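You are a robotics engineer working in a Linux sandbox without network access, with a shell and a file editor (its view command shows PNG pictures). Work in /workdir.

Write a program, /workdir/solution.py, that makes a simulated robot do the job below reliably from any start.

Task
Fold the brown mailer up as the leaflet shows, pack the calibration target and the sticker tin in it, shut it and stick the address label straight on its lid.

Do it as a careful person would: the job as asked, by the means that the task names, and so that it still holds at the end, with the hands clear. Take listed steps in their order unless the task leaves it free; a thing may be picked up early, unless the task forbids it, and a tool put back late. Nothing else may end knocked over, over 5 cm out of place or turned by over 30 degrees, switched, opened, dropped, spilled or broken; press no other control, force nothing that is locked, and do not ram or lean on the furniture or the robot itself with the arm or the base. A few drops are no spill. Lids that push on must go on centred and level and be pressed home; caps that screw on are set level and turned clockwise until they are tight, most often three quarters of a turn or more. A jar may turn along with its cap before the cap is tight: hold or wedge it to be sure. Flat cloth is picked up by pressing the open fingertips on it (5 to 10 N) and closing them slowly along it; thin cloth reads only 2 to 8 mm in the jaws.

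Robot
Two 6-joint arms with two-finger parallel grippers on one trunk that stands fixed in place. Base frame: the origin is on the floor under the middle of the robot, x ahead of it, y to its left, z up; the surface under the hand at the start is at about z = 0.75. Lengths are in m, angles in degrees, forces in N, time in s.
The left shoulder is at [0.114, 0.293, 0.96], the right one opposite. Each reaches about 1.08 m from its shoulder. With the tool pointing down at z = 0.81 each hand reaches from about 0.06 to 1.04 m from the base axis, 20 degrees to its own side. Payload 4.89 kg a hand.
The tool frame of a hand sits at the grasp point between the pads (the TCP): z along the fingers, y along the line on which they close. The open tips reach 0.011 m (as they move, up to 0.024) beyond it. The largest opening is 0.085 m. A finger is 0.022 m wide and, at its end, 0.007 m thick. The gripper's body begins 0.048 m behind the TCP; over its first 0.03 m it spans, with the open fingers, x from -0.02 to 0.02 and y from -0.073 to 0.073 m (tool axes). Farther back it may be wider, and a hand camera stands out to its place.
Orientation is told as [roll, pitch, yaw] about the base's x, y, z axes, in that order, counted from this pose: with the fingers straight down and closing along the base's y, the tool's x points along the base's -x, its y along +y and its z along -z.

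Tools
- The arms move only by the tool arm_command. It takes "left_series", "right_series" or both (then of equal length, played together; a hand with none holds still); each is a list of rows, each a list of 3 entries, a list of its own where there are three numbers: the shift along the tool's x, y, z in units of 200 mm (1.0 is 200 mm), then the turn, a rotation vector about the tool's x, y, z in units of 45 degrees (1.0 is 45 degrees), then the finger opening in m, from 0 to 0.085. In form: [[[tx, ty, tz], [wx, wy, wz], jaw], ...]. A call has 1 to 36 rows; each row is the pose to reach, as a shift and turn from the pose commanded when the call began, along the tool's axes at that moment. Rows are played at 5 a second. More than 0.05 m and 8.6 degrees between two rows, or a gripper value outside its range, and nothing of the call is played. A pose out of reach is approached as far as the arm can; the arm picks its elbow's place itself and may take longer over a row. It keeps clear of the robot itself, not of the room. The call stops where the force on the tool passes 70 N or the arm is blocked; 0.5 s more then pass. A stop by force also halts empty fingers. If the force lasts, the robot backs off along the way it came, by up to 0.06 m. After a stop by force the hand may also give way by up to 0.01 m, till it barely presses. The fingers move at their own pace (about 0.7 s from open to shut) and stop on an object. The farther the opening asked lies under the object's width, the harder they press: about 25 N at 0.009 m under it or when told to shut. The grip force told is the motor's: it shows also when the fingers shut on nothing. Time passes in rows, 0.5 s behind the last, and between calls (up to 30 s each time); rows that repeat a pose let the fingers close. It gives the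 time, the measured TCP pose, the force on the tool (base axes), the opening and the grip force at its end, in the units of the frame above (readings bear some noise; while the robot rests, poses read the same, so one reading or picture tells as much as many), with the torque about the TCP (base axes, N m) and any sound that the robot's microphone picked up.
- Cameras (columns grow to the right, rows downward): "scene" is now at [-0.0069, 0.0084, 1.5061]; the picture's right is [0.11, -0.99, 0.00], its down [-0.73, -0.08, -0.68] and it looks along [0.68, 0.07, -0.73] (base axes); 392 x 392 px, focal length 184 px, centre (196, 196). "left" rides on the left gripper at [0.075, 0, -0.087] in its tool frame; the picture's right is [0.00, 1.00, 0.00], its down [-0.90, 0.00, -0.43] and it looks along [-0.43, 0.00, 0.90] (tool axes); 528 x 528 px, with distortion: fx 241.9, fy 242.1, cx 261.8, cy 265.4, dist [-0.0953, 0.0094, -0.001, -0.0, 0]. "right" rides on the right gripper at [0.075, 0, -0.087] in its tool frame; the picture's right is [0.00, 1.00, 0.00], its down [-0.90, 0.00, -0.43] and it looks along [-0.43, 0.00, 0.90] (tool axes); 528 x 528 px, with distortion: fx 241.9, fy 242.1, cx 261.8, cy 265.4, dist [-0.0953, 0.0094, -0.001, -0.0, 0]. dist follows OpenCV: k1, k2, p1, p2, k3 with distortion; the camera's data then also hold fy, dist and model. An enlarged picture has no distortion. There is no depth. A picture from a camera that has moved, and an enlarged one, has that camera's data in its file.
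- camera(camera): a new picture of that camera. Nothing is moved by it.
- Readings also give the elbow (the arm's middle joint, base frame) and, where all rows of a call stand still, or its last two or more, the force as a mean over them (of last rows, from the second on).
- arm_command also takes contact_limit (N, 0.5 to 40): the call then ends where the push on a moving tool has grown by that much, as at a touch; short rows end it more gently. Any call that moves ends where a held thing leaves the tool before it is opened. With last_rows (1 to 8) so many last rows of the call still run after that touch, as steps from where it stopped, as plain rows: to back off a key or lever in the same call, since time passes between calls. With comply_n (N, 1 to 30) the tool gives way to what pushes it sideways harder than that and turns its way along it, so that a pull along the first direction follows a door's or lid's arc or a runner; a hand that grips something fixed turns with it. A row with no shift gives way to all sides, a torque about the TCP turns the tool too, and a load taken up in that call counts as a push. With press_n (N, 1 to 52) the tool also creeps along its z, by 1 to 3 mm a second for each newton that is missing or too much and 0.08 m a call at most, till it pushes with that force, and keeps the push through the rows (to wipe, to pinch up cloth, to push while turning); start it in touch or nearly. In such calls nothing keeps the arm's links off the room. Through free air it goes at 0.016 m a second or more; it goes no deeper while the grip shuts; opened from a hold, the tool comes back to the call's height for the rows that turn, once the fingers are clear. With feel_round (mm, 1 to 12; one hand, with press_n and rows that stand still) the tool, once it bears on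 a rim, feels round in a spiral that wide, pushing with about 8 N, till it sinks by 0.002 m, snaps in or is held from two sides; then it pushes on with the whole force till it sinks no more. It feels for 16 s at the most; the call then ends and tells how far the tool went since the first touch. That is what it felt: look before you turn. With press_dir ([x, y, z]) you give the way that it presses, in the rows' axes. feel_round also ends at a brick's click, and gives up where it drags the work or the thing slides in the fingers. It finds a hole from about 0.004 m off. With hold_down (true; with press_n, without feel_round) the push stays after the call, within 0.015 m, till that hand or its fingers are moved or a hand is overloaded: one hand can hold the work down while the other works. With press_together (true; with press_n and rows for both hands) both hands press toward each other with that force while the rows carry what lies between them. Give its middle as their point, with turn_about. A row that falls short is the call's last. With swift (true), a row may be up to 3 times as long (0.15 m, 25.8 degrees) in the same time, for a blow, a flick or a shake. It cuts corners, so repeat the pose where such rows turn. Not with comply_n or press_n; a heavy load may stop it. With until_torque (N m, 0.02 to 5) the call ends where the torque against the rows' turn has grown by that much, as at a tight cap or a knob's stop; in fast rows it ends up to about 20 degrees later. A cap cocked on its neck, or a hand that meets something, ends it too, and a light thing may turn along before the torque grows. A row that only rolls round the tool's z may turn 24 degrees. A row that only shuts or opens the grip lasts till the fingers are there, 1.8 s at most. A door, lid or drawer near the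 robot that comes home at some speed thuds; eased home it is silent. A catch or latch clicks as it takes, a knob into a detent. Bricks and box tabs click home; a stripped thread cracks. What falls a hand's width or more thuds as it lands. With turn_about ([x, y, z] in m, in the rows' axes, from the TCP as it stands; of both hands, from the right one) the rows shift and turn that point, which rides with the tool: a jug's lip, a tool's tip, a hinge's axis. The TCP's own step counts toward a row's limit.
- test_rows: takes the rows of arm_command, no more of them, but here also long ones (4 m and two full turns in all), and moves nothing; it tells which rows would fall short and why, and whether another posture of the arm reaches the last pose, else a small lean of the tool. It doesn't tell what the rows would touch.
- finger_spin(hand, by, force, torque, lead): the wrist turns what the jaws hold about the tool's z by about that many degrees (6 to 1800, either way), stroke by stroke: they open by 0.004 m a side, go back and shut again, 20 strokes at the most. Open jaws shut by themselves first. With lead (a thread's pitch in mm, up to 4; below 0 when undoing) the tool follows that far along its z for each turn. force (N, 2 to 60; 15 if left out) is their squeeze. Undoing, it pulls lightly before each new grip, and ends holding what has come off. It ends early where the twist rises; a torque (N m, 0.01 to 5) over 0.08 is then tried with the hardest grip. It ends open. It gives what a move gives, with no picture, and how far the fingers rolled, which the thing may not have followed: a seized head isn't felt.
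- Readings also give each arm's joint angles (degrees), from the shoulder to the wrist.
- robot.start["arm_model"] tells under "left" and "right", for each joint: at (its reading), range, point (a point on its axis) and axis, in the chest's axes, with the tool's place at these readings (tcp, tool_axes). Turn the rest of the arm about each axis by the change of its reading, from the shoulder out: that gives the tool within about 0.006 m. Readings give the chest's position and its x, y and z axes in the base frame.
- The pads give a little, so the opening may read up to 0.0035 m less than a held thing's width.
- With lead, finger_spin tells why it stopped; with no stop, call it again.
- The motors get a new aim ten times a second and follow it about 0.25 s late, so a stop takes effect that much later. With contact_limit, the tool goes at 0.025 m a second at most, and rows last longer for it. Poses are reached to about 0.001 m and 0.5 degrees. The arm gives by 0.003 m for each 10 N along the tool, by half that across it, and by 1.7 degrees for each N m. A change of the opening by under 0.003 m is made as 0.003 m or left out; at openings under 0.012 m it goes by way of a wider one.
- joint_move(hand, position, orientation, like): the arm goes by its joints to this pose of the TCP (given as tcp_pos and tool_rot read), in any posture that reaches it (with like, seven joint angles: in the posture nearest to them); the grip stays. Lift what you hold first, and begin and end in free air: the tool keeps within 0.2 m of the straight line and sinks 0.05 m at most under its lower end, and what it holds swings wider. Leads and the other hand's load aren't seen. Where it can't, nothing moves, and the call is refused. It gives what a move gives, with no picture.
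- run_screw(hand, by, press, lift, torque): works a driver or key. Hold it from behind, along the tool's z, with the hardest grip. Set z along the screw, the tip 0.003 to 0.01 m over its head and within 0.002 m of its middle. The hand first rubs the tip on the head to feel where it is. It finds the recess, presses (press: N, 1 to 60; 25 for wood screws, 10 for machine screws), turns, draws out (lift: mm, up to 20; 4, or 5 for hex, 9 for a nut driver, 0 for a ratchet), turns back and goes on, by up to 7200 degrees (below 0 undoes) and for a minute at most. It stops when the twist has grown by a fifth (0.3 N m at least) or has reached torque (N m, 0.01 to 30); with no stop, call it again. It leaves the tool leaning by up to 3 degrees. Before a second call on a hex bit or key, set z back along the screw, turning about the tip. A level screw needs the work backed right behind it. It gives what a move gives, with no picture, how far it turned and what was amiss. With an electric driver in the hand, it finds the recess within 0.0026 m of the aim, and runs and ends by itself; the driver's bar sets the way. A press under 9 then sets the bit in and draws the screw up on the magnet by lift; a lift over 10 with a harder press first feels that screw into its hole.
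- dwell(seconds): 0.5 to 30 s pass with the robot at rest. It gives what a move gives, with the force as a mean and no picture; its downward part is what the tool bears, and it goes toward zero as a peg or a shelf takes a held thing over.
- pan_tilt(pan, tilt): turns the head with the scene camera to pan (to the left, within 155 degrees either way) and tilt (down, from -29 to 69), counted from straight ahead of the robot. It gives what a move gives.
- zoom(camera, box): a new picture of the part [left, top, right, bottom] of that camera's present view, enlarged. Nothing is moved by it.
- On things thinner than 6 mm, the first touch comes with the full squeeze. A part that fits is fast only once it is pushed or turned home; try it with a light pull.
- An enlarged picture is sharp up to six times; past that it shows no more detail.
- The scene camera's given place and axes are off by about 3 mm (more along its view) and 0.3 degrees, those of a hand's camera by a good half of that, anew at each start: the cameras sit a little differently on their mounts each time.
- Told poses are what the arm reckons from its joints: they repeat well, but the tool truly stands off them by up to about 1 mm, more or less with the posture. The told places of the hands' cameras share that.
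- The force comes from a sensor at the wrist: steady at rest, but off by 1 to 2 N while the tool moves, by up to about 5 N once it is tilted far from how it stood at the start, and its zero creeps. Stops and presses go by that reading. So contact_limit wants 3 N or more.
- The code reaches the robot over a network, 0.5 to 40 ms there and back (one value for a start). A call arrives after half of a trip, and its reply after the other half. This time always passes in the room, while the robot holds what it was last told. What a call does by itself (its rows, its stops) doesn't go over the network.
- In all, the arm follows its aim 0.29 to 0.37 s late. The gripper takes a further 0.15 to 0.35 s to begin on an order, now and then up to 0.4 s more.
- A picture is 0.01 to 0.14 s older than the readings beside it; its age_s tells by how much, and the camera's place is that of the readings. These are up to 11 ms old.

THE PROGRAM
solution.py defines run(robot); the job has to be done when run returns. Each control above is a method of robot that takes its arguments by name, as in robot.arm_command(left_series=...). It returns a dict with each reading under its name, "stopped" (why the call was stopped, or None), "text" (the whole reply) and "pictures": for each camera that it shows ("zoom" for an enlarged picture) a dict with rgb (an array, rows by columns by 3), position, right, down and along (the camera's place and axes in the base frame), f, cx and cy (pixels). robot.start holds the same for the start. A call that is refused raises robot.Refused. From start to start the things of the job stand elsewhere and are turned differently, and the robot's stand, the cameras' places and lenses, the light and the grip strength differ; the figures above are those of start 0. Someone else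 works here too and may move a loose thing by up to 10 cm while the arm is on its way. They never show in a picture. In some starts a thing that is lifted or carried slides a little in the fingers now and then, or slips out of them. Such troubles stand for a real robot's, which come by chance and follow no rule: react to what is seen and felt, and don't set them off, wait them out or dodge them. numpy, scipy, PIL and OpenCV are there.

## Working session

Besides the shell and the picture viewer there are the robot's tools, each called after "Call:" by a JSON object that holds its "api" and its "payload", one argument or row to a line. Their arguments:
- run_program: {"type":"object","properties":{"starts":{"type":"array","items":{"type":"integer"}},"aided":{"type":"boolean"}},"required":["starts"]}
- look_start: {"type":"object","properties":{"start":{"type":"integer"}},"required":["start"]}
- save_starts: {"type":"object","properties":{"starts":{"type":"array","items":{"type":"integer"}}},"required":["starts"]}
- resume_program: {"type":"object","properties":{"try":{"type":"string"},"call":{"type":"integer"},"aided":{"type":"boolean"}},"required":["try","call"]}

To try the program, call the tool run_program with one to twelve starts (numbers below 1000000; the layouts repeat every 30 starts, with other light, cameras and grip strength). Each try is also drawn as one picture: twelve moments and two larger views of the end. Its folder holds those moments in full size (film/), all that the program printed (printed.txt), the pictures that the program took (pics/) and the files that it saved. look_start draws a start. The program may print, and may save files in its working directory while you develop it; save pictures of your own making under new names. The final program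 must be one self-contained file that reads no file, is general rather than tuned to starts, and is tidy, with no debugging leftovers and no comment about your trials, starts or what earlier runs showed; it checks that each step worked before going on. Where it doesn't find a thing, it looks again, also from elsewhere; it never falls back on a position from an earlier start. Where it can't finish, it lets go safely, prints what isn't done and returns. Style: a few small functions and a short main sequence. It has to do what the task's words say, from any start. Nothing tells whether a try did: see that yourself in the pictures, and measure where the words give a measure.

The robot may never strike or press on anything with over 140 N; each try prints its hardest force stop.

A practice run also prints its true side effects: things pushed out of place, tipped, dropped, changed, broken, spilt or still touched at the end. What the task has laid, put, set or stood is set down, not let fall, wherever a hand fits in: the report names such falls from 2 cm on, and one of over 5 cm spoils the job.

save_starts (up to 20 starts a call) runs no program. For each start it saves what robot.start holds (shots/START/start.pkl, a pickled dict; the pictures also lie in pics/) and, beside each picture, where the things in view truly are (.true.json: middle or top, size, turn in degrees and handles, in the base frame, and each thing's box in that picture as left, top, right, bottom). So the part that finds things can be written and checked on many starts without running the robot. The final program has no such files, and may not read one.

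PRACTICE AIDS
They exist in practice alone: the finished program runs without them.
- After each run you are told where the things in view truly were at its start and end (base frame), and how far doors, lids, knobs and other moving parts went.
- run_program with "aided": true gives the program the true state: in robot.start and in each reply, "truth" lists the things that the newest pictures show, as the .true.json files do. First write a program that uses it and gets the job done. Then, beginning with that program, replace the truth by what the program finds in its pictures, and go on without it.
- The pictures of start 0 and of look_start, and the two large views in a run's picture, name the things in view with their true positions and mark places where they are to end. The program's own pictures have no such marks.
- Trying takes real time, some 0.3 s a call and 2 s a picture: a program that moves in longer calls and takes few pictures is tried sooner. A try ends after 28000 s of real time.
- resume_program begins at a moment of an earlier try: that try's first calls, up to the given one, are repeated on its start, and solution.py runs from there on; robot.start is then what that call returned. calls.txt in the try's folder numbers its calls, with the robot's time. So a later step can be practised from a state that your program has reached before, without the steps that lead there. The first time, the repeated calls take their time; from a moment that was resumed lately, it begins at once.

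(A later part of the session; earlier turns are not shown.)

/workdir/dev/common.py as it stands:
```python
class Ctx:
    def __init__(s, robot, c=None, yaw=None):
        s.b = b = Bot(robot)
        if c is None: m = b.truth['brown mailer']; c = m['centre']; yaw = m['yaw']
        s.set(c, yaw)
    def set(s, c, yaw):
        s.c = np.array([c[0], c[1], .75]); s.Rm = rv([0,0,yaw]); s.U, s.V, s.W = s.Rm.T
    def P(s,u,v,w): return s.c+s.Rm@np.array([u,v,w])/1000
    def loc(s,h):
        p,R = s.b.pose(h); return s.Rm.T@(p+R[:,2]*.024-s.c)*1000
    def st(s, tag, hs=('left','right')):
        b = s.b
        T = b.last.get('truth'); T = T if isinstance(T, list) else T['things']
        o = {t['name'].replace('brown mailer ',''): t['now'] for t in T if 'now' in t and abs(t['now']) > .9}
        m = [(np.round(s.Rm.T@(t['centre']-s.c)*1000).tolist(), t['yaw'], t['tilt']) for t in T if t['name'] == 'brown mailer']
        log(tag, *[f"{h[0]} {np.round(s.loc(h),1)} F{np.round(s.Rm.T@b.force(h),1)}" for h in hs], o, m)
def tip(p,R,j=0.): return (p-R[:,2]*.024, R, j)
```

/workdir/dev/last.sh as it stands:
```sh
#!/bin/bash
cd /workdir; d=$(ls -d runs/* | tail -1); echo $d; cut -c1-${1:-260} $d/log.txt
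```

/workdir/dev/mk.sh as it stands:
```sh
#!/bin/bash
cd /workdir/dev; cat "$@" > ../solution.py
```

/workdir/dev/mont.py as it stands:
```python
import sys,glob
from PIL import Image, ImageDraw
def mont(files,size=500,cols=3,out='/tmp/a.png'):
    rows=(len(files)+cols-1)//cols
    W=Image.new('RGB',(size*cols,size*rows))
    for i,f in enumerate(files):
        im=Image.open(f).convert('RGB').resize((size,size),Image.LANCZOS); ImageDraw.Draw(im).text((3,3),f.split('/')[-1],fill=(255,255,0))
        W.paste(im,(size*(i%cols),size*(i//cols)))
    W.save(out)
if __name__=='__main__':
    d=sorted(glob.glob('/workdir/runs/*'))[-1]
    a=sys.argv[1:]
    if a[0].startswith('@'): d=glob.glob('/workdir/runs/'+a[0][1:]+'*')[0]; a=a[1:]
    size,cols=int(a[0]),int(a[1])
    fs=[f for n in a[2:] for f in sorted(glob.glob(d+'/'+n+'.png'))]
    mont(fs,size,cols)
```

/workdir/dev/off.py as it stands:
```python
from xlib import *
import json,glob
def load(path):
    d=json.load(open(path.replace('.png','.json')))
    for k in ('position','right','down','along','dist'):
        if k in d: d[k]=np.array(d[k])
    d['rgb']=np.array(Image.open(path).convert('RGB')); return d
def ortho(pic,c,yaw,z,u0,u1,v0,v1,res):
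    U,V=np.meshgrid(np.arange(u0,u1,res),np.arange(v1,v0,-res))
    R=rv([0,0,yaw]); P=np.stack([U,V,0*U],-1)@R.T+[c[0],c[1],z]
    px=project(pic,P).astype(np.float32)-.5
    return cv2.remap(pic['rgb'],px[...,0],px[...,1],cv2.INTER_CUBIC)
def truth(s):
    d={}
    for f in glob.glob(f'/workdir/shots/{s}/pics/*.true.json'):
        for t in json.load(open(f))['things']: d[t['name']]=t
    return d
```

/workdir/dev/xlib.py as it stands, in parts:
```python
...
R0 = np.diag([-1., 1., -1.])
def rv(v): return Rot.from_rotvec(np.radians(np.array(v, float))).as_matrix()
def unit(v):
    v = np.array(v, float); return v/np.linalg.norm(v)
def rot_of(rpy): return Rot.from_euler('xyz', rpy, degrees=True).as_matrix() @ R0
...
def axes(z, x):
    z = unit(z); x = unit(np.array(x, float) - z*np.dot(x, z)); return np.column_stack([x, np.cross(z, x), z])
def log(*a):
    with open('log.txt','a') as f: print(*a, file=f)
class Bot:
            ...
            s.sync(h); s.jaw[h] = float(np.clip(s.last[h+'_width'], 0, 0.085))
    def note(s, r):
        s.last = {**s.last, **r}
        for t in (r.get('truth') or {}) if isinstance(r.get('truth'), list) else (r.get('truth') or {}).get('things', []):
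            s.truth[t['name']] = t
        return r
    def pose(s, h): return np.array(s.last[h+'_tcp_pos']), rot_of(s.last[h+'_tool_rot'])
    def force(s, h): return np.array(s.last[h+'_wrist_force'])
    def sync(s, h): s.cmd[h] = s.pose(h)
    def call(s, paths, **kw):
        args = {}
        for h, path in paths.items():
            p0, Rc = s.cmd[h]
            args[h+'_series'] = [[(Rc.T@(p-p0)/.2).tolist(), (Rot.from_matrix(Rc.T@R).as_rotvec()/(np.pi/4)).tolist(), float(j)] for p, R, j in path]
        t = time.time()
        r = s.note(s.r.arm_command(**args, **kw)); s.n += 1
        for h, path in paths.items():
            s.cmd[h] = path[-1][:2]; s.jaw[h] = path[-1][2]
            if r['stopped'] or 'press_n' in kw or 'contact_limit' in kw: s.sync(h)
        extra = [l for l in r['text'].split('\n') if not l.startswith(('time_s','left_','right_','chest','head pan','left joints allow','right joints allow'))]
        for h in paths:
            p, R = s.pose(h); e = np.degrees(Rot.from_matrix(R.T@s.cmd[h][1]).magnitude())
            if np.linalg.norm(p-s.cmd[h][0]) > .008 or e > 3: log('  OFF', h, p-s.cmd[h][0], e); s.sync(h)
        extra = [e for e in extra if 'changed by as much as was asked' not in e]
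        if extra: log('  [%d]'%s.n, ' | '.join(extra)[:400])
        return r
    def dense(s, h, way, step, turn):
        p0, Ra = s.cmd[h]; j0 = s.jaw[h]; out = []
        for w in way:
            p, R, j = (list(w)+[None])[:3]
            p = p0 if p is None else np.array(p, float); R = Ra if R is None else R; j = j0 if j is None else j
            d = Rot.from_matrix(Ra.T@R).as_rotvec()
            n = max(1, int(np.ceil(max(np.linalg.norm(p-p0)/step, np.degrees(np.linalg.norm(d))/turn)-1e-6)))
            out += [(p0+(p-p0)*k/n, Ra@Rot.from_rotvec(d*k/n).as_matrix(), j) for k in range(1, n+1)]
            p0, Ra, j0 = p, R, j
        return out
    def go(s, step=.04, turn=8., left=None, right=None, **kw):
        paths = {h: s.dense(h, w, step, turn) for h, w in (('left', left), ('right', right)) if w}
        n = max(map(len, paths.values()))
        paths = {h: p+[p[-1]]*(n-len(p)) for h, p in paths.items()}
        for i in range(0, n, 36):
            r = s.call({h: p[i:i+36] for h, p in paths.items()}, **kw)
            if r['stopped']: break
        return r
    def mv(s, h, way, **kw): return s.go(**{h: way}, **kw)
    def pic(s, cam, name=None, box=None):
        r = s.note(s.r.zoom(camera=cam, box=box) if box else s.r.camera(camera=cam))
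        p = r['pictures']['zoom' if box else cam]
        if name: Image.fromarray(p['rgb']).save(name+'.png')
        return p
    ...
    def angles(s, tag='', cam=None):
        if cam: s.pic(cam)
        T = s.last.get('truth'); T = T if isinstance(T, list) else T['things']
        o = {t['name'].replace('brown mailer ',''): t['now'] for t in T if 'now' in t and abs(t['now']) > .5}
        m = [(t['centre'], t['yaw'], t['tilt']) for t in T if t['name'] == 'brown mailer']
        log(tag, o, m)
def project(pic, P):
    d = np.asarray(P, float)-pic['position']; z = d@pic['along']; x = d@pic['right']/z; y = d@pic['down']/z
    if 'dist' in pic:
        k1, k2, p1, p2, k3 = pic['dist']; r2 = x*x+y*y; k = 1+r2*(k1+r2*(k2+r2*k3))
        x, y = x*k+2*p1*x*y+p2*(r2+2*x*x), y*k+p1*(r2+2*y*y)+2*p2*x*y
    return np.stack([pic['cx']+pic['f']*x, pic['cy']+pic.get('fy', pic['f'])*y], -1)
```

```bash
cd /workdir/dev; ./last.sh 200 | sed '8,$s/\[(\[.*//'
```

```text
runs/012_start6
start l [-43.6  23.5   5.5] F[ 1.4  0.3 24.5] r [ 42.8 -81.5  41.4] F[ 0.4 -1.3  1.8] {'front wall': 60.8, 'left front ear': -1.2} [([0.0, 0.0, 1.0], -99.0, 0)]
free r [  45.7 -119.3   19.9] F[-0.5 -1.1  2.3] {'front wall': 57.2, 'left front ear': -1.2} [([0.0, 0.0, 1.0], -99.0, 0)]
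  OFF left [-0.0023 -0.0004 -0.0078] 0.9436011035345778
touch l [-29.5  35.5   4.7] F[ 1.1 -0.5  3.5] r [  45.6 -119.    19.9] F[ 0.1 -0.5  1.8] {'front wall': 57.1, 'left front ear': -1.2} [([0.0, 0.0, 1.0], -99.0, 0)]
hold l [-29.6  35.6   3.3] F[-1.1 -3.7 24.9] r [  45.5 -119.4   20.1] F[-0.1 -0.4  2. ] {'front wall': 57.1, 'left front ear': -1.2} [([0.0, 0.0, 1.0], -99.0, 0)]
zero r [ 31.3 -89.4  18.1] F[ 0.  -0.9  2. ] {'front wall': 57.1, 'left front ear': -1.2} [([0.0, 0.0, 1.0], -99.0, 0)]
60 r [ 30.6 -76.7  30.3] F[-0.1 -2.3  1.7] {'front wall': 62.6, 'left front ear': -1.2} 
75 r [ 30.9 -67.3  35. ] F[-0.6 -2.5  1.7] {'front wall': 75.1, 'left front ear': -1.2} 
90 r [ 30.7 -57.4  36.2] F[-0.1 -4.1  1.6] {'front wall': 87.4, 'left front ear': -1.2} 
free r [ 30.6 -89.1  17.8] F[-0.3 -0.7  2.3] {'front wall': 57.2, 'left front ear': -1.2} 
75 r [ 30.4 -67.5  34.2] F[-0.6 -2.5  1.9] {'front wall': 74.5, 'left front ear': -1.2} 
90 r [ 30.8 -57.4  36.2] F[-0.2 -3.5  1.6] {'front wall': 87.2, 'left front ear': -1.2} 
105 r [ 30.8 -47.4  35.6] F[ 0.9 -4.5  3.3] {'front wall': 101.7, 'left front ear': -1.2} 
free r [ 30.4 -89.   17.7] F[ 0.  -0.9  2.1] {'front wall': 57.5, 'left front ear': -1.2} 
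75 r [ 30.6 -67.1  34.6] F[-0.7 -1.5  1.4] {'front wall': 74.9, 'left front ear': -1.2} 
90 r [ 30.6 -57.7  35.9] F[ 0.7 -3.5  1.4] {'front wall': 86.6, 'left front ear': -1.2} 
105 r [ 30.8 -47.5  35.7] F[-1.3 -4.3  3.3] {'front wall': 101.1, 'left front ear': -1.1} 
held r [ 31.  -47.3  35.6] F[-0.6 -3.8  3.3] {'front wall': 101.1, 'left front ear': -1.1} 
free r [ 30.3 -88.8  17.8] F[-0.6 -1.3  2.4] {'front wall': 57.5, 'left front ear': -1.1} 
90 r [ 30.7 -57.2  36.2] F[-1.2 -3.3  1.2] {'front wall': 86.3, 'left front ear': -1.1} 
105 r [ 30.7 -47.7  35.9] F[-1.2 -4.1  3.1] {'front wall': 100.1, 'left front ear': -1.1} 
120 r [ 30.7 -35.7  34.2] F[-0.3 -4.5  2. ] {'front wall': 117.1, 'left front ear': -1.1} 
free r [ 30.9 -88.9  17.9] F[-0.3 -0.   2. ] {'front wall': 63.7, 'left front ear': -1.1} 
105 r [ 30.4 -46.7  35.8] F[ 0.3 -3.7  0.8] {'front wall': 101.8, 'left front ear': -1.1} 
120 r [ 30.8 -35.9  34.8] F[-0.8 -4.9  2.1] {'front wall': 116.8, 'left front ear': -1.1} 
135 r [ 30.5 -25.1  32.2] F[-1.4 -4.7  3.1] {'front wall': 131.1, 'left front ear': -1.1} 
free r [ 30.8 -88.9  18.1] F[-0.3 -0.7  1.9] {'front wall': 72.6, 'left front ear': -1.1} 
120 r [ 30.3 -34.9  34.4] F[-0.5 -3.8  1.9] {'front wall': 117.9, 'left front ear': -1.1} 
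135 r [ 30.6 -25.   32.3] F[-0.3 -4.6  2.7] {'front wall': 130.9, 'left front ear': -1.1} 
150 r [ 30.8 -18.   27.4] F[  2.1 -10.8   7.1] {'front wall': 141.7, 'right front ear': -14.2, 'left front ear': -14.2} 
free r [ 30.9 -88.6  18. ] F[-0.8 -0.9  1.9] {'front wall': 80.2} 
later r [ 30.8 -88.4  18.1] F[-0.8 -0.9  2.2] {'front wall': 80.2} 
later l [-29.3  37.5   3.4] F[ 1.1  0.7 26.2] r [ 30.8 -88.4  18.1] F[-0.7 -0.8  2.2] {'front wall': 80.1} 
```

```bash
cd /workdir/dev
which gcc cc g++ clang; python3 -c "import mujoco" 2>&1 | tail -1; pip list 2>/dev/null | head -20
python3 - <<'E'
from off import *
W=Image.new('RGB',(400*4,280*5))
for s in range(20):
    p=load(f'/workdir/shots/{s}/pics/000_scene.png')
    im=ortho(p,[0,0],-90,.75,-.7,.7,.3,1.28,.0035).copy()
    for x in np.arange(.3,1.3,.1):
        for y in np.arange(-.7,.71,.1): cv2.circle(im,(int((y+.7)/.0035),int((1.28-x)/.0035)),1,(255,0,0) if abs(x-.5)>.01 and abs(y)>.01 else (0,255,0),-1)
    cv2.putText(im,str(s),(5,20),0,.7,(255,255,0),2)
    W.paste(Image.fromarray(im),(400*(s%4),280*(s//4)))
W.save('/tmp/a.png')
E
```

```text
which: no gcc in (/usr/local/sbin:/usr/local/bin:/usr/sbin:/usr/bin:/sbin:/bin)
which: no cc in (/usr/local/sbin:/usr/local/bin:/usr/sbin:/usr/bin:/sbin:/bin)
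which: no g++ in (/usr/local/sbin:/usr/local/bin:/usr/sbin:/usr/bin:/sbin:/bin)
which: no clang in (/usr/local/sbin:/usr/local/bin:/usr/sbin:/usr/bin:/sbin:/bin)
```

View /tmp/a.png

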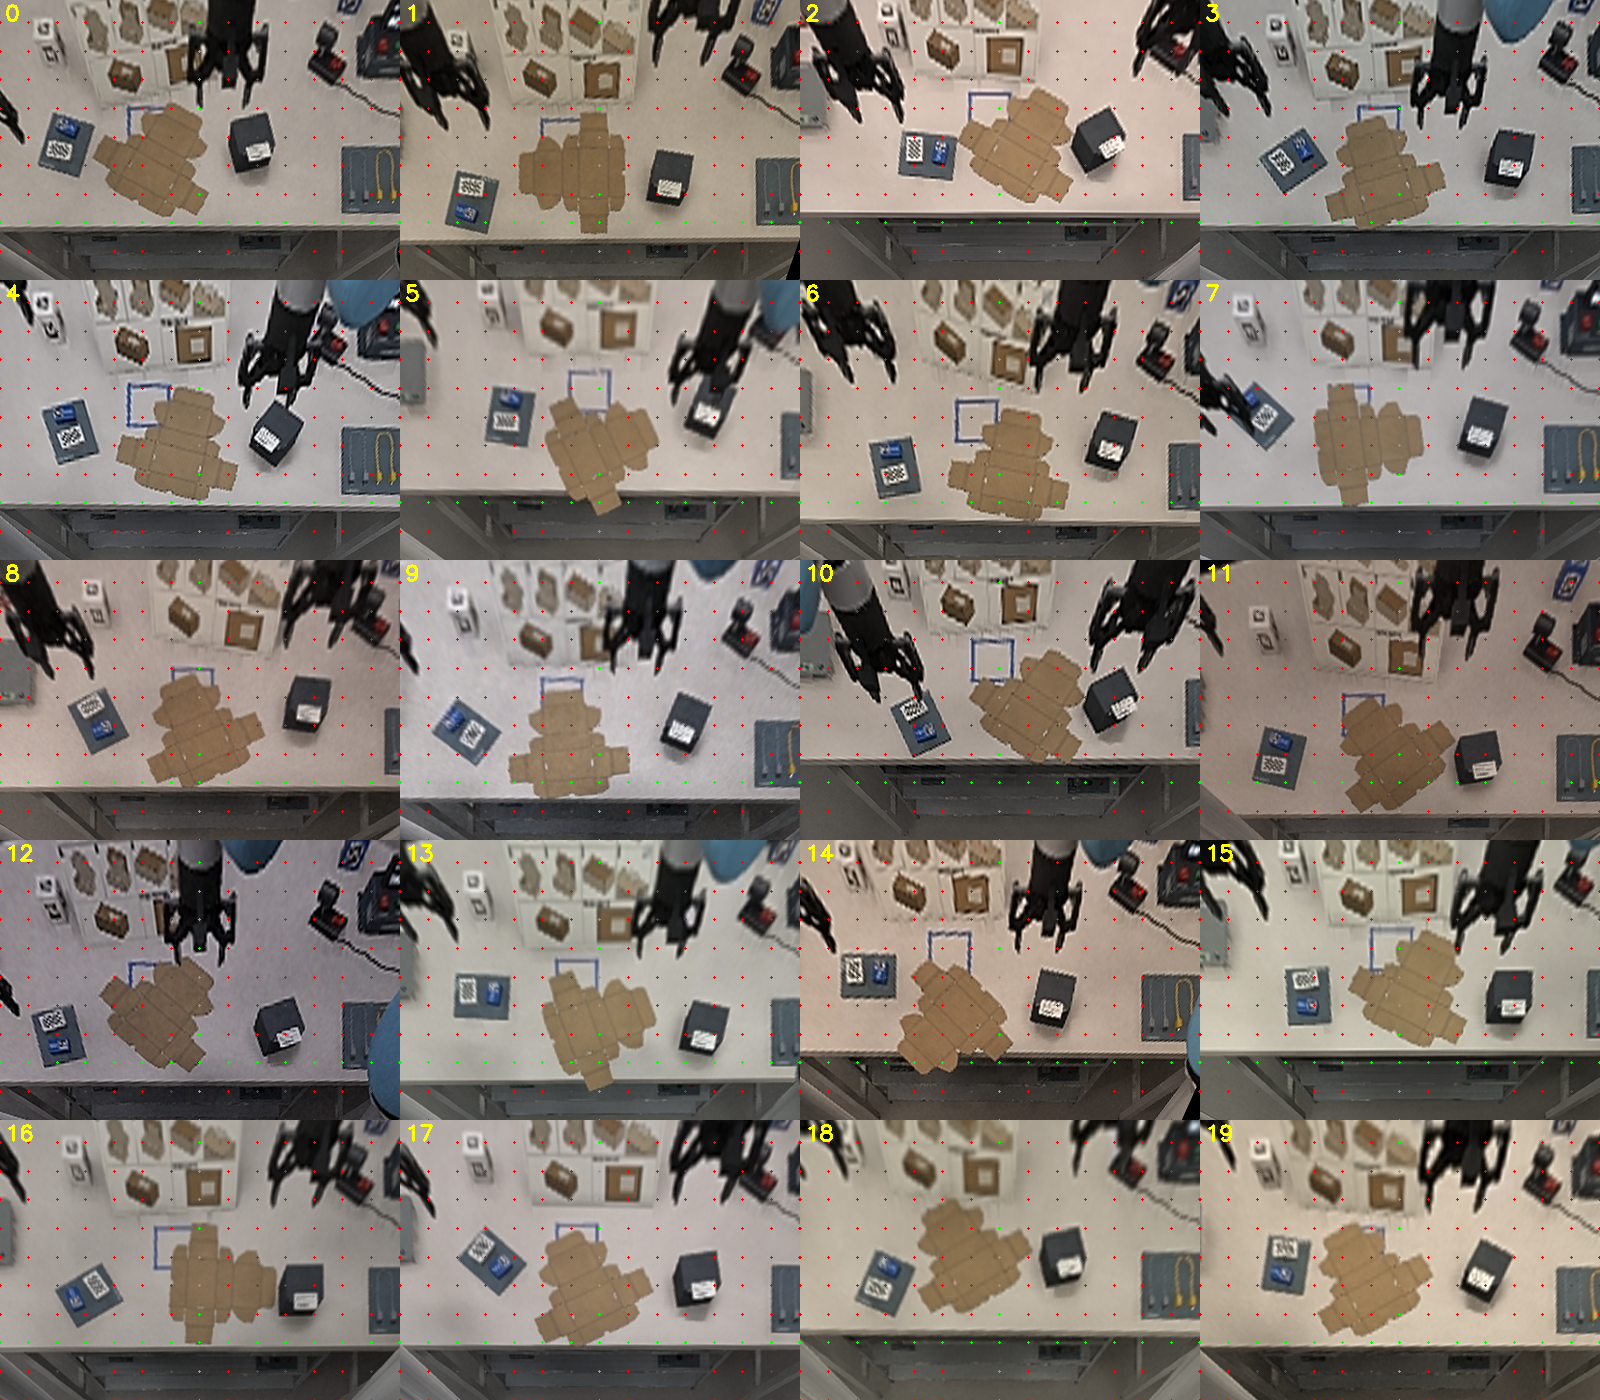

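```bash
cd /workdir/dev; python3 - <<'E'
s=open('xlib.py').read()
a=s.index("    def call(s"); b=s.index("    def dense(s")
s=s[:a]+'''    def call(s, paths, **kw):
        args = {}
        for h, path in paths.items():
            p0, Rc = s.cmd[h]
            args[h+'_series'] = [[(Rc.T@(p-p0)/.2).tolist(), (Rot.from_matrix(Rc.T@R).as_rotvec()/(np.pi/4)).tolist(), float(j)] for p, R, j in path]
        if 'press_dir' in kw: kw = dict(kw, press_dir=(Rc.T@kw['press_dir']).tolist())
        r = s.note(s.r.arm_command(**args, **kw)); s.n += 1
        extra = [l for l in r['text'].split('\\n') if not l.startswith(('time_s','left_','right_','chest','head pan','left joints allow','right joints allow'))]
        for h, path in paths.items():
            s.cmd[h] = path[-1][:2]; s.jaw[h] = path[-1][2]
            p, R = s.pose(h); F = s.force(h)
            if r['stopped'] or 'out of reach' in r['text']: s.sync(h)
            elif 'press_n' in kw: s.cmd[h] = (p-R@(np.array([.15,.15,.3])*(R.T@F))/1000, s.cmd[h][1])
            elif np.linalg.norm(p-s.cmd[h][0]) > .0015+.0004*np.linalg.norm(F) or Rot.from_matrix(R.T@s.cmd[h][1]).magnitude() > .03:
                log('  OFF', h, p-s.cmd[h][0], np.degrees(Rot.from_matrix(R.T@s.cmd[h][1]).magnitude())); s.sync(h)
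        extra = [e for e in extra if 'changed by as much as was asked' not in e]
        if extra: log('  [%d]'%s.n, ' | '.join(extra)[:400])
        return r
'''+s[b:]
s=s.replace("""        for i in range(0, n, 36):
            r = s.call({h: p[i:i+36] for h, p in paths.items()}, **kw)
            if r['stopped']: break
""","""        for i in range(0, n, 36):
            r = s.call({h: p[i:i+36] for h, p in paths.items()}, **kw)
            if r['stopped'] and 'held thing' in r['stopped']:
                k = i+int(r['text'].split('stopped in row ')[1].split()[0])-1
                return s.go(step=step, turn=turn, **{h: p[k:] for h, p in paths.items()}, **kw)
            if r['stopped'] or 'out of reach' in r['text']: break
""")
s=s.replace("    def note(s, r):\n","    def note(s, r):\n        s.calls = getattr(s,'calls',-1)+1\n")
open('xlib.py','w').write(s)
s=open('common.py').read()
s=s.replace("def tip(p,R,j=0.): return (p-R[:,2]*.024, R, j)","""def reach(j): return .024-.0575+np.sqrt(.0575**2-(j/2-.0055)**2)
def tip(p,R,j=0.): return (p-R[:,2]*reach(j), R, j)""")
s=s.replace("p+R[:,2]*.024-s.c","p+R[:,2]*reach(s.b.last[h+'_width'])-s.c").replace("log(tag, *[","log(f\"#{b.calls} {b.last['time_s']:.0f}s\", tag, *[")
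s=s.replace("t['name'].replace('brown mailer ','')","''.join(w[0] for w in t['name'].split()[2:])+t['name'][-1]")
open('common.py','w').write(s)
E
cat > e8.py <<'E'
def run(robot):
    x = Ctx(robot); b = x.b; P = x.P; U,V,W = x.Rm.T; st = x.st
    Rd = axes(-W, -V); j=.085; h=('right',)
    b.go(left=[([.55,.42,1.0],R0)], right=[tip(P(0,30,100),Rd,j),tip(P(0,30,10),Rd,j)])
    b.mv('right',[tip(P(0,30,-5),Rd,j)],step=.005,contact_limit=3); st('touch',h)
    for n,d,step in ((5,-.03,.005),(12,.03,.005),(25,-.03,.005),(12,.03,.015)):
        b.mv('right',[(None,None)]*3,press_n=n); st('press',h)
        p,R=b.cmd['right']; b.mv('right',[(p+V*d,R)],step=step,press_n=n); st(('drag',n,d),h)
    p,R=b.cmd['right']; b.mv('right',[(p,rv([0,0,30])@R)],turn=5,press_n=12); st('turn30',h)
    p,R=b.cmd['right']; b.mv('right',[(p,rv([0,0,-16])@R)],turn=5,press_n=12); st('turn-16',h)
    p,R=b.cmd['right']; b.mv('right',[(p+[-.05,0,0],R)],step=.008,press_n=12); st('drag',h)
    p,R=b.cmd['right']; b.mv('right',[(p+W*.05,R)]); st('up',h)
    m = b.truth['brown mailer']; x.set(m['centre'],m['yaw']); U,V,W = x.Rm.T
    Rh = axes(-W*np.cos(.4)+U*np.sin(.4), -U)
    def edge(dirn,xax,al=8,j=.05):
        a=np.radians(al); R = axes(-W*np.cos(a)+dirn*np.sin(a), xax)
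        sg = np.sign(R[:,1]@dirn); off = -sg*R[:,1]*j/2 + R[:,2]*reach(j)
        return lambda u,v,w: (P(u,v,w)-off, R, j)
    at = edge(-U,-V)
    b.go(left=[tip(P(-30,0,100),Rh,.06),tip(P(-30,0,12),Rh,.06)], right=[at(213,-22,60),at(213,-22,8)])
    b.mv('left',[tip(P(-30,0,-5),Rh,.06)],step=.005,contact_limit=3)
    b.mv('left',[(None,None)]*5,press_n=25,hold_down=True,press_dir=-W); st('hold')
    b.pic('right')
    b.mv('right',[at(213,-22,-5)],step=.003,contact_limit=3); st('table',h)
    p,R = b.cmd['right']; p=p+W*.0003
    b.mv('right',[(p-U*.012,R)],step=.001,contact_limit=3); st('edge',h)
    for k in range(7):
        p,R = b.cmd['right']; b.mv('right',[(p,R),(p+W*.008,R)] if k==0 else [(p+W*.008,R)],step=.004,press_n=4,press_dir=-U); st('lift',h)
    p,R = b.cmd['right']; b.mv('right',[(p+U*.03,R)],step=.01); st('released',h)
    at = edge(-V,U)
    b.mv('right',[(p+U*.03+W*.1,R),at(20,265,100),at(20,265,8)]); b.pic('right')
    b.mv('right',[at(20,265,-5)],step=.003,contact_limit=3); st('table',h)
    p,R = b.cmd['right']; p=p+W*.0003
    b.mv('right',[(p-V*.012,R)],step=.001,contact_limit=3); st('edge',h)
    for k in range(7):
        p,R = b.cmd['right']; b.mv('right',[(p,R),(p+W*.012,R)] if k==0 else [(p+W*.012,R)],step=.004,press_n=4,press_dir=-V); st('lift',h)
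    p,R = b.cmd['right']; b.mv('right',[(p+V*.03,R)],step=.01); st('released',h)
E
./mk.sh xlib.py common.py e8.py
```

```text
(no output)
```

Call:
{"api": "run_program", "payload": {
  "starts": [4],
  "aided": true
}}

```text
start 4: the program ran to its end; ended at 62 s after 41 calls; force stops 1, the hardest at 70 N; side effects: pk mailer is still touched; picture: runs/013_start4/film.png
truly, at the start (base frame, m): brown mailer middle [0.635, 0.08, 0.751], turned -104.0 degrees; calibration target middle [0.701, 0.436, 0.766], turned -68.0 degrees; brown mailer inside top [0.639, 0.079, 0.753], turned -104.0 degrees; sticker tin middle [0.783, 0.462, 0.766], turned -80.0 degrees; address label middle [0.649, -0.209, 0.825], turned -128.0 degrees; brown mailer right inner wall middle [0.591, -0.096, 0.751], turned to -0.0 degrees (shut 90.0, open 0.0); brown mailer right wall top middle [0.599, -0.066, 0.751], turned to -0.0 degrees (shut 90.0, open 0.0); brown mailer right outer wall middle [0.606, -0.034, 0.751], turned to -0.0 degrees (shut 90.0, open 0.0); label feeder middle [0.697, -0.247, 0.787], turned -128.0 degrees; brown mailer right front ear middle [0.532, -0.005, 0.751], turned to -0.0 degrees (shut 90.0, open 0.0); brown mailer right back ear middle [0.686, -0.044, 0.751], turned to 0.0 degrees (shut 90.0, open 0.0); kitting board middle [0.738, 0.448, 0.754], turned -73.0 degrees; brown mailer left inner wall middle [0.679, 0.256, 0.751], turned to -0.0 degrees (shut 90.0, open 0.0); brown mailer right lid wing middle [0.766, -0.054, 0.751], turned to 0.0 degrees (shut 90.0, open 0.0); brown mailer front wall middle [0.557, 0.099, 0.751], turned to 0.0 degrees (shut 90.0, open 0.0); brown mailer left wall top middle [0.671, 0.225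, 0.751], turned to -0.0 degrees (shut 90.0, open 0.0)
truly, at the end (base frame, m): brown mailer middle [0.609, 0.079, 0.751], turned -106.0 degrees; calibration target middle [0.701, 0.436, 0.766], turned -68.0 degrees; brown mailer inside top [0.613, 0.078, 0.753], turned -106.0 degrees; sticker tin middle [0.783, 0.462, 0.766], turned -80.0 degrees; brown mailer left outer wall middle [0.641, 0.192, 0.752], turned to 0.4 degrees (shut 90.0, open 0.0); brown mailer back wall middle [0.686, 0.057, 0.752], turned to 0.0 degrees (shut 90.0, open 0.0); brown mailer front wall middle [0.532, 0.101, 0.752], turned to 0.4 degrees (shut 90.0, open 0.0); brown mailer left back ear middle [0.714, 0.161, 0.752], turned to 0.8 degrees (shut 90.0, open 0.0); brown mailer left front ear middle [0.562, 0.204, 0.752], turned to 0.6 degrees (shut 90.0, open 0.0); brown mailer tuck flap middle [0.834, 0.015, 0.752], turned to 1.0 degrees (shut 90.0, open 0.0); brown mailer left wall top middle [0.65, 0.223, 0.752], turned to -0.1 degrees (shut 90.0, open 0.0); brown mailer lid middle [0.762, 0.035, 0.752], turned to -0.0 degrees (shut 90.0, open 0.0); brown mailer left inner wall middle [0.659, 0.254, 0.752], turned to -0.0 degrees (shut 90.0, open 0.0); brown mailer right outer wall middle [0.576, -0.034, 0.751], turned to 0.0 degrees (shut 90.0, open 0.0); brown mailer right lid wing middle [0.735, -0.059, 0.752], turned to 0.0 degrees (shut 90.0, open 0.0); brown mailer right back ear middle [0.655, -0.046, 0.752], turned to 1.0 degrees (shut 90.0, open 0.0)
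truly, parts that move: brown mailer right inner wall turns from 90 (shut) to 0 (open) degrees: -0 at the start, -0.1 to 1.3 on the way, 1.1 at the end; brown mailer right wall top turns from 90 (shut) to 0 (open) degrees: -0 at the start, -0.1 to 1.5 on the way, 1 at the end; brown mailer right outer wall turns from 90 (shut) to 0 (open) degrees: -0 at the start, -0 to 2.6 on the way, 0 at the end; brown mailer right front ear turns from 90 (shut) to 0 (open) degrees: -0 at the start, -0 to 0.7 on the way, 0.7 at the end; brown mailer right back ear turns from 90 (shut) to 0 (open) degrees: 0 at the start, 0 to 1 on the way, 1 at the end; brown mailer left inner wall turns from 90 (shut) to 0 (open) degrees: -0 at the start, -0 to -0 on the way, -0 at the end; brown mailer right lid wing turns from 90 (shut) to 0 (open) degrees: 0 at the start, 0 to 0 on the way, 0 at the end; brown mailer front wall turns from 90 (shut) to 0 (open) degrees: 0 at the start, 0 to 0.4 on the way, 0.4 at the end
```

```bash
cd /workdir/dev; ./last.sh 200 | sed '18,$s/\[(\[.*//'
```

```text
runs/013_start4
#2 4s touch r [-0.8 29.8  3.5] F[ 0.1 -0.3  0.7] {} [([0.0, 0.0, 1.0], -104.0, 0)]
#3 6s press r [-0.1 30.1  3.3] F[ 0.1 -2.2  5.6] {} [([0.0, 0.0, 1.0], -104.0, 0)]
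#4 7s ('drag', 5, -0.03) r [-0.6  0.9  3.5] F[0.4 2.4 4.9] {} [([-1.0, -22.0, 1.0], -105.0, 0)]
#5 9s press r [-0.7  0.9  3.4] F[ 2.1  1.1 12.4] {} [([-1.0, -22.0, 1.0], -105.0, 0)]
#6 11s ('drag', 12, 0.03) r [-0.8 28.8  2.2] F[ 0.4 -4.4  9.1] {} [([-2.0, 4.0, 1.0], -105.0, 0)]
#7 12s press r [-1.3 28.9  1.8] F[ 4.1 -8.2 24.4] {} [([-2.0, 4.0, 1.0], -105.0, 0)]
  [8] stops so far: 1, the hardest at 70 N | stopped in row 5 (right hand): the force on the tool passed its limit at 70 N (the readings are from after the stop); the commanded pose is now the measure
#8 13s ('drag', 25, -0.03) r [-0.1 18.6  2.1] F[ 0.5 -1.6  2.5] {'rber': 1.0} [([-2.0, -6.0, 1.0], -105.0, 0)]
  [9] stops so far: 1, the hardest at 70 N
#9 15s press r [-0.4 18.8  1.9] F[ 2.2 -4.4 12. ] {'rber': 1.0} [([-2.0, -6.0, 1.0], -105.0, 0)]
  [10] stops so far: 1, the hardest at 70 N
#10 16s ('drag', 12, 0.03) r [-1.1 48.8  1.9] F[-0.7 -4.6  9.9] {'rber': 1.0} [([-2.0, 21.0, 1.0], -104.0, 0)]
  [11] stops so far: 1, the hardest at 70 N
#11 18s turn30 r [-1.6 50.1  1.3] F[-2.3 -0.2 10.3] {'rber': 1.0} [([-2.0, 21.0, 1.0], -104.0, 0)]
  [12] stops so far: 1, the hardest at 70 N
#12 19s turn-16 r [-1.3 50.4  0.4] F[-0.1  0.7 11.2] {'rber': 1.0} [([-2.0, 21.0, 1.0], -104.0, 0)]
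  [13] stops so far: 1, the hardest at 70 N
#13 21s drag r [10.1  4.2  1. ] F[-1.6  5.6 13.4] {'rber': 1.0} 
  [14] stops so far: 1, the hardest at 70 N | stopped in row 2 (right hand): the held thing left the tool; the commanded pose is now the measured one
  [15] stops so far: 1, the hardest at 70 N
#15 23s up r [10.2  3.5 45.8] F[-0.6 -0.7 -0.2] {'rber': 1.0} 
  [16] stops so far: 1, the hardest at 70 N
  [17] stops so far: 1, the hardest at 70 N
  [18] stops so far: 1, the hardest at 70 N
#18 30s hold l [-29.8   1.1   6.6] F[ 2.7 -1.4 24.1] r [188.6 -22.8  11.7] F[ 0.2 -0.1  0.4] {'rber': 1.0} 
  [19] stops so far: 1, the hardest at 70 N
#20 32s table r [188.9 -23.1   4.6] F[-0.5  0.2  0.6] {'rber': 1.0} 
  [20] stops so far: 1, the hardest at 70 N
#21 34s edge r [183.8 -23.1   4.9] F[1.8 0.4 0.4] {'rber': 1.0} 
  [21] stops so far: 1, the hardest at 70 N
#22 35s lift r [183.  -23.   12.2] F[ 1.8 -1.2  0. ] {'riwl': 1.3, 'rwtp': 1.5, 'rowl': 2.6, 'rber': 1.0} 
  [22] stops so far: 1, the hardest at 70 N
#23 36s lift r [182.7 -23.3  20.9] F[ 0.2 -0.   0.1] {'riwl': 1.1, 'rwtp': 1.0, 'rber': 1.0} 
  [23] stops so far: 1, the hardest at 70 N
#24 38s lift r [180.7 -23.   28.4] F[ 0.2 -0.1  0. ] {'riwl': 1.1, 'rwtp': 1.0, 'rber': 1.0} 
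  [24] stops so far: 1, the hardest at 70 N
#25 39s lift r [178.2 -22.4  36.8] F[ 0.4 -0.1  0.2] {'riwl': 1.1, 'rwtp': 1.0, 'rber': 1.0} 
  [25] stops so far: 1, the hardest at 70 N
#26 40s lift r [176.7 -22.9  44.5] F[ 0.1 -0.2  0.3] {'riwl': 1.1, 'rwtp': 1.0, 'rber': 1.0} 
  [26] stops so far: 1, the hardest at 70 N
#27 41s lift r [174.9 -23.3  53.1] F[ 0.3  0.2 -0.4] {'riwl': 1.1, 'rwtp': 1.0, 'rber': 1.0} 
  [27] stops so far: 1, the hardest at 70 N
#28 42s lift r [172.9 -23.   60.8] F[0.5 0.1 0.1] {'riwl': 1.1, 'rwtp': 1.0} 
  [28] stops so far: 1, the hardest at 70 N
#29 43s released r [202.5 -23.2  60.7] F[-0.5  0.4  0.2] {'riwl': 1.1, 'rwtp': 1.0} 
  [29] stops so far: 1, the hardest at 70 N
  [30] stops so far: 1, the hardest at 70 N
#32 49s table r [ 20.8 240.5   4.8] F[ 0.2 -0.   0.3] {} 
  [31] stops so far: 1, the hardest at 70 N
#33 51s edge r [ 20.  235.5   5.3] F[0.3 0.6 0.1] {} 
  [32] stops so far: 1, the hardest at 70 N
#34 53s lift r [ 20.2 234.6  17.1] F[-1.4  3.  -0.6] {'ld': 2.0, 'bwl': 1.8} 
  [33] stops so far: 1, the hardest at 70 N
#35 54s lift r [ 20.2 233.8  28.9] F[-0.8  1.7 -0.7] {'ld': 3.5, 'bwl': 3.9} 
  [34] stops so far: 1, the hardest at 70 N
#36 56s lift r [ 20.3 232.3  41.2] F[ 0.4  0.2 -0.3] {'tfp': 1.0} 
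  [35] stops so far: 1, the hardest at 70 N
#37 57s lift r [ 20.5 229.1  53. ] F[ 0.   0.  -0.3] {'tfp': 1.0} 
  [36] stops so far: 1, the hardest at 70 N
#38 58s lift r [ 20.6 225.6  65. ] F[-0.1  0.1  0. ] {'tfp': 1.0} 
  [37] stops so far: 1, the hardest at 70 N
#39 59s lift r [ 19.6 221.6  76.6] F[-0.4 -0.2 -0.3] {'tfp': 1.0} 
  [38] stops so far: 1, the hardest at 70 N
#40 61s lift r [ 20.2 218.5  89.3] F[-0.4  0.4  0. ] {'tfp': 1.0} 
  [39] stops so far: 1, the hardest at 70 N
#41 62s released r [ 20.3 248.5  88.7] F[ 0.6 -0.2  0. ] {'tfp': 1.0} 
```

```bash
cd /workdir/dev
sed -i "s/if not l.startswith(('time_s',/if not l.startswith(('stops so far','time_s',/" xlib.py
cat > geo.py <<'E'
"""offline collision model, metres, base frame"""
from off import *
from common import reach, tip
def seg_box(a,b,r,hx):
    a=np.array([0,*a],float);b=np.array([0,*b],float);d=b-a;L=np.linalg.norm(d);z=d/L
    return ((a+b)/2, np.column_stack([[1,0,0],np.cross(z,[1,0,0]),z]), np.array([hx,r,L/2+r*.7]))
def hand_boxes(j):
    t=reach(j)*1000; j=j*1000; I=np.eye(3); B=[]
    def bx(x0,x1,y0,y1,z0,z1): return (np.array([x0+x1,y0+y1,z0+z1])/2,I,np.abs([x1-x0,y1-y0,z1-z0])/2)
    for s,n in ((1,'+'),(-1,'-')):
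        y=j/2; f=j/85; dy,dz=62+4*f,-66-15*f
        B+=[('pad'+n,bx(-11,11,s*y,s*(y+7),t-37.5,t)),('tongue'+n,bx(-7,7,s*(y+7),s*(y+12.5),t-40,t-6)),('knuckle'+n,bx(-13.5,13.5,s*(y+1.5),s*(y+17),t-51,t-38)),
            ('heel'+n,seg_box((s*(y+14),t-43),(s*(y+26),t-51),5,11)),('link'+n,seg_box((s*(y+7.7),t-44.5),(s*13.2,-77.5),6,19.5)),
            ('coupler'+n,seg_box((s*(y+26),t-51),(s*dy,dz),6,11)),('driver'+n,seg_box((s*dy,dz),(s*30.6,-83.5),6,6))]
    B+=[('palm',bx(-17,17,-24,24,-48,-65)),('palm2',bx(-20,20,-42,42,-65,-95)),('box',bx(-57,-33,-15,15,-128,-88))]
    B+=[('cam',(np.array([80,0,-98.]),rv([0,-25.5,0]),np.array([12,13,12.]))),('stalk',(np.array([53,0,-112.]),rv([0,-25.5,0]),np.array([20,5,4.])))]
    for k in range(3): B.append(('body',(np.array([0,0,-145.]),rv([0,0,30*k]),np.array([28,28,50.]))))
    return [(n,c/1000,R,h/1000) for n,(c,R,h) in B]
def world(p,R,j): return [(n,p+R@c,R@Q,h) for n,c,Q,h in hand_boxes(j)]
def sdf(P,c,R,h):
    q=np.abs((P-c)@R)-h; return np.linalg.norm(np.maximum(q,0),axis=1)+np.minimum(q.max(1),0)
def box_pts(c,R,h,d=.004):
    g=[np.linspace(-a,a,max(2,int(2*a/d)+1)) for a in h]; P=np.stack(np.meshgrid(*g),-1).reshape(-1,3)
    P=P[(np.abs(np.abs(P)-h)<1e-9).sum(1)>=2]; return P@R.T+c
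def mir(p): return [(-u,v) for u,v in p][::-1]
def mirv(p): return [(u,-v) for u,v in p][::-1]
EAR=[(85,54),(128.5,54),(131.5,57),(131.5,91),(107,105),(85,106.5)]
WING=[(76.8,112),(92,115.5),(103,123),(115,137),(125,155),(125.3,183.5),(76.8,201)]
PAN={'base':(None,None,None,[(-88.3,-51.5),(88.3,-51.5),(88.3,51.5),(-88.3,51.5)]),
 'front':('base',(0,-51.5),(-1,0),[(-85,-108.8),(85,-108.8),(85,-51.5),(-85,-51.5)]),
 'back':('base',(0,51.5),(1,0),[(-85,51.5),(85,51.5),(85,109.5),(-85,109.5)]),
 'lid':('back',(0,109.5),(1,0),[(-76.8,109.5),(76.8,109.5),(76.8,209.3),(-76.8,209.3)]),
 'tuck':('lid',(0,209.3),(1,0),[(-72.5,209.3),(72.5,209.3),(72.5,240),(66,254),(53,259.5),(-53,259.5),(-66,254),(-72.5,240)])}
for s,n in ((1,'R'),(-1,'L')):
    f=(lambda p:p) if s>0 else mir
    PAN['earF'+n]=('front',(85*s,0),(0,-s),f(mirv(EAR))); PAN['earB'+n]=('back',(85*s,0),(0,-s),f(EAR)); PAN['wing'+n]=('lid',(76.8*s,0),(0,-s),f(WING))
    PAN['out'+n]=('base',(88.3*s,0),(0,-s),f([(88.3,-52.7),(146.3,-52.7),(146.3,52.7),(88.3,52.7)]))
    PAN['top'+n]=('out'+n,(146.3*s,0),(0,-s),f([(146.3,-49),(153.1,-49),(153.1,49),(146.3,49)]))
    PAN['in'+n]=('top'+n,(153.1*s,0),(0,-s),f([(153.1,-49),(207.8,-45.8),(207.8,45.8),(153.1,49)]))
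def xf(name,ang):
    par,pv,ax,_=PAN[name]
    if par is None: return np.eye(3),np.zeros(3)
    R,t=xf(par,ang); Q=rv(np.array([*ax,0])*ang.get(name,0)); pv=np.array([*pv,1.5])
    return R@Q, t+R@(pv-Q@pv)
_pp={}
def panel_pts(name):
    if name not in _pp:
        poly=np.array(PAN[name][3],np.float32); P=[]
        for a,b in zip(poly,np.roll(poly,-1,0)): P+=list(np.linspace(a,b,int(np.linalg.norm(b-a)/2)+2))
        lo,hi=poly.min(0),poly.max(0)
        P+=[(u,v) for u in np.arange(lo[0],hi[0],3) for v in np.arange(lo[1],hi[1],3) if cv2.pointPolygonTest(poly,(float(u),float(v)),False)>0]
        P=np.array(P); _pp[name]=np.c_[P,np.full(len(P),1.5)]
    return _pp[name]
def mailer(ang,c,Rm):
    out={}
    for n in PAN:
        R,t=xf(n,ang); out[n]=(panel_pts(n)@R.T+t)/1000@Rm.T+c
    return out
def clear(pose,M,thr=.008):
    res={}
    for n,c,R,h in world(*pose):
        for k,P in M.items():
            if np.linalg.norm(P.mean(0)-c)>.11+np.linalg.norm(h): continue
            d=sdf(P,c,R,h).min()-.0015
            if d<thr: res[n,k]=min(res.get((n,k),9),d)
    return res
def hand_pts(pose,d=.005): return np.vstack([box_pts(c,R,h,d) for n,c,R,h in world(*pose)])
def table_gap(pose,edge):
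    P=hand_pts(pose,.004); q=np.c_[edge-P[:,0],P[:,2]-.75]
    return (np.linalg.norm(np.maximum(q,0),axis=1)+np.minimum(q.max(1),0)).min()
def hand_gap(a,b):
    P=hand_pts(a); return min(sdf(P,c,R,h).min() for n,c,R,h in world(*b))
AM=pickle.load(open('/workdir/shots/0/start.pkl','rb'))['arm_model']; IDX=[0,1,3,4,5,6]
def fk(h,q):
    m=AM[h]; R=np.eye(3); t=np.array([0,0,.96]); pts=[];ax=[]
    for k,i in enumerate(IDX):
        a=np.array(m['axis'][i]);p=np.array(m['point'][i]); pts.append(R@p+t); ax.append(R@a)
        Q=rv(unit(a)*(q[k]-m['at'][i])); t=t+R@(p-Q@p); R=R@Q
    return R@np.array(m['tcp'])+t, R@np.array(m['tool_axes']).T, np.array(pts), np.array(ax)
def home(h): return np.array(AM[h]['at'])[IDX]
def ik(h,p,R,q):
    q=np.array(q,float)
    for it in range(80):
        p1,R1,pts,ax=fk(h,q); e=np.r_[p-p1,.3*Rot.from_matrix(R@R1.T).as_rotvec()]
        if np.linalg.norm(e)<2e-4: break
        J=np.vstack([np.cross(ax,p1-pts).T,.3*ax.T]); d=np.degrees(J.T@np.linalg.solve(J@J.T+1e-5*np.eye(6),e))
        q+=d*min(1,12/np.abs(d).max())
    rg=np.array(AM[h]['range'])[IDX]
    return q,np.linalg.norm(e),np.minimum(q-rg[:,0],rg[:,1]-q)
def capsules(h,q):
    p,R,P,A=fk(h,q); z=R[:,2]; w3=p-z*.242; lat=A[1]
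    sh=P[1]; up=sh+lat*((P[0]-sh)@lat)*0; side=np.sign((P[0]-sh)@lat)*lat
    e_up=P[2]-side*((P[2]-sh)@side); e_fo=P[2]; w1=P[3]; w2=P[4]
    return [('upper',sh,e_up,.06),('elbow',e_up-side*.04,e_fo+side*.03,.06),('fore',e_fo,w1,.045),('w1',w1+side*.02,w2,.043),('w2',w2-unit(w3-w2)*.02,w3,.043),('w3',w3-z*.015,p-z*.10,.042)]
def seg_d(a,b,c,d):
    s=np.linspace(0,1,25)[:,None]; P=a+(b-a)*s; t=np.clip((P-c)@(d-c)/((d-c)@(d-c)),0,1)[:,None]
    return np.linalg.norm(P-c-t*(d-c),axis=1).min()
def arm_gap(ql,qr):
    return min((seg_d(a,b,c,d)-r-s,n,m) for n,a,b,r in capsules('left',ql) for m,c,d,s in capsules('right',qr))
def draw(im,pic,poses,ang=None,c=None,Rm=None,k=1):
    for pose in poses:
        for n,cc,R,h in world(*pose):
            for q in project(pic,box_pts(cc,R,h,.002))*k: cv2.circle(im,(int(q[0]),int(q[1])),0,(0,255,0),-1)
    return im
E
python3 - <<'E'
from geo import *
d='/workdir/runs/006_start6/pics/'; fs=sorted(glob.glob(d+'*zoom.png'))
W=[]
for f,rpy,j in zip(fs,[[-11.2,46.4,-15.2]]*3+[[-47.1,-7.6,-97.]],[0,.03,.085,0]):
    if j==.03: continue
    p=load(f); im=cv2.resize(p['rgb'],None,fx=1.35,fy=1.35); im=np.clip(im*1.6,0,255).astype(np.uint8)
    W.append(draw(im,p,[(np.array([.45,-.12,1.0005]),rot_of(rpy),j)],k=1.35))
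Image.fromarray(np.hstack(W)).save('/tmp/a.png')
print(ik('right',np.array([0.6683, 0.1722, 0.7761]),R0,home('right')))
print(ik('right',np.array([0.7579,-0.0144,0.9965]),rot_of([0,16.5,0]),home('right')))
print(ik('right',np.array([0.81,-0.0144,0.9965]),rot_of([0,25.5,0]),home('right')))
E
```

```text
Traceback (most recent call last):
  File "<stdin>", line 7, in <module>
  File "/workdir/dev/geo.py", line 102, in draw
    for n,cc,R,h in world(*pose):
                    ~~~~~^^^^^^^
  File "/workdir/dev/geo.py", line 19, in world
    def world(p,R,j): return [(n,p+R@c,R@Q,h) for n,c,Q,h in hand_boxes(j)]
                                                             ~~~~~~~~~~^^^
  File "/workdir/dev/geo.py", line 8, in hand_boxes
    t=reach(j)*1000; j=j*1000; I=np.eye(3); B=[]
      ~~~~~^^^
  File "/workdir/dev/common.py", line 17, in reach
    def reach(j): return .024-.0575+np.sqrt(.0575**2-(j/2-.0055)**2)
                                    ^^
NameError: name 'np' is not defined
```

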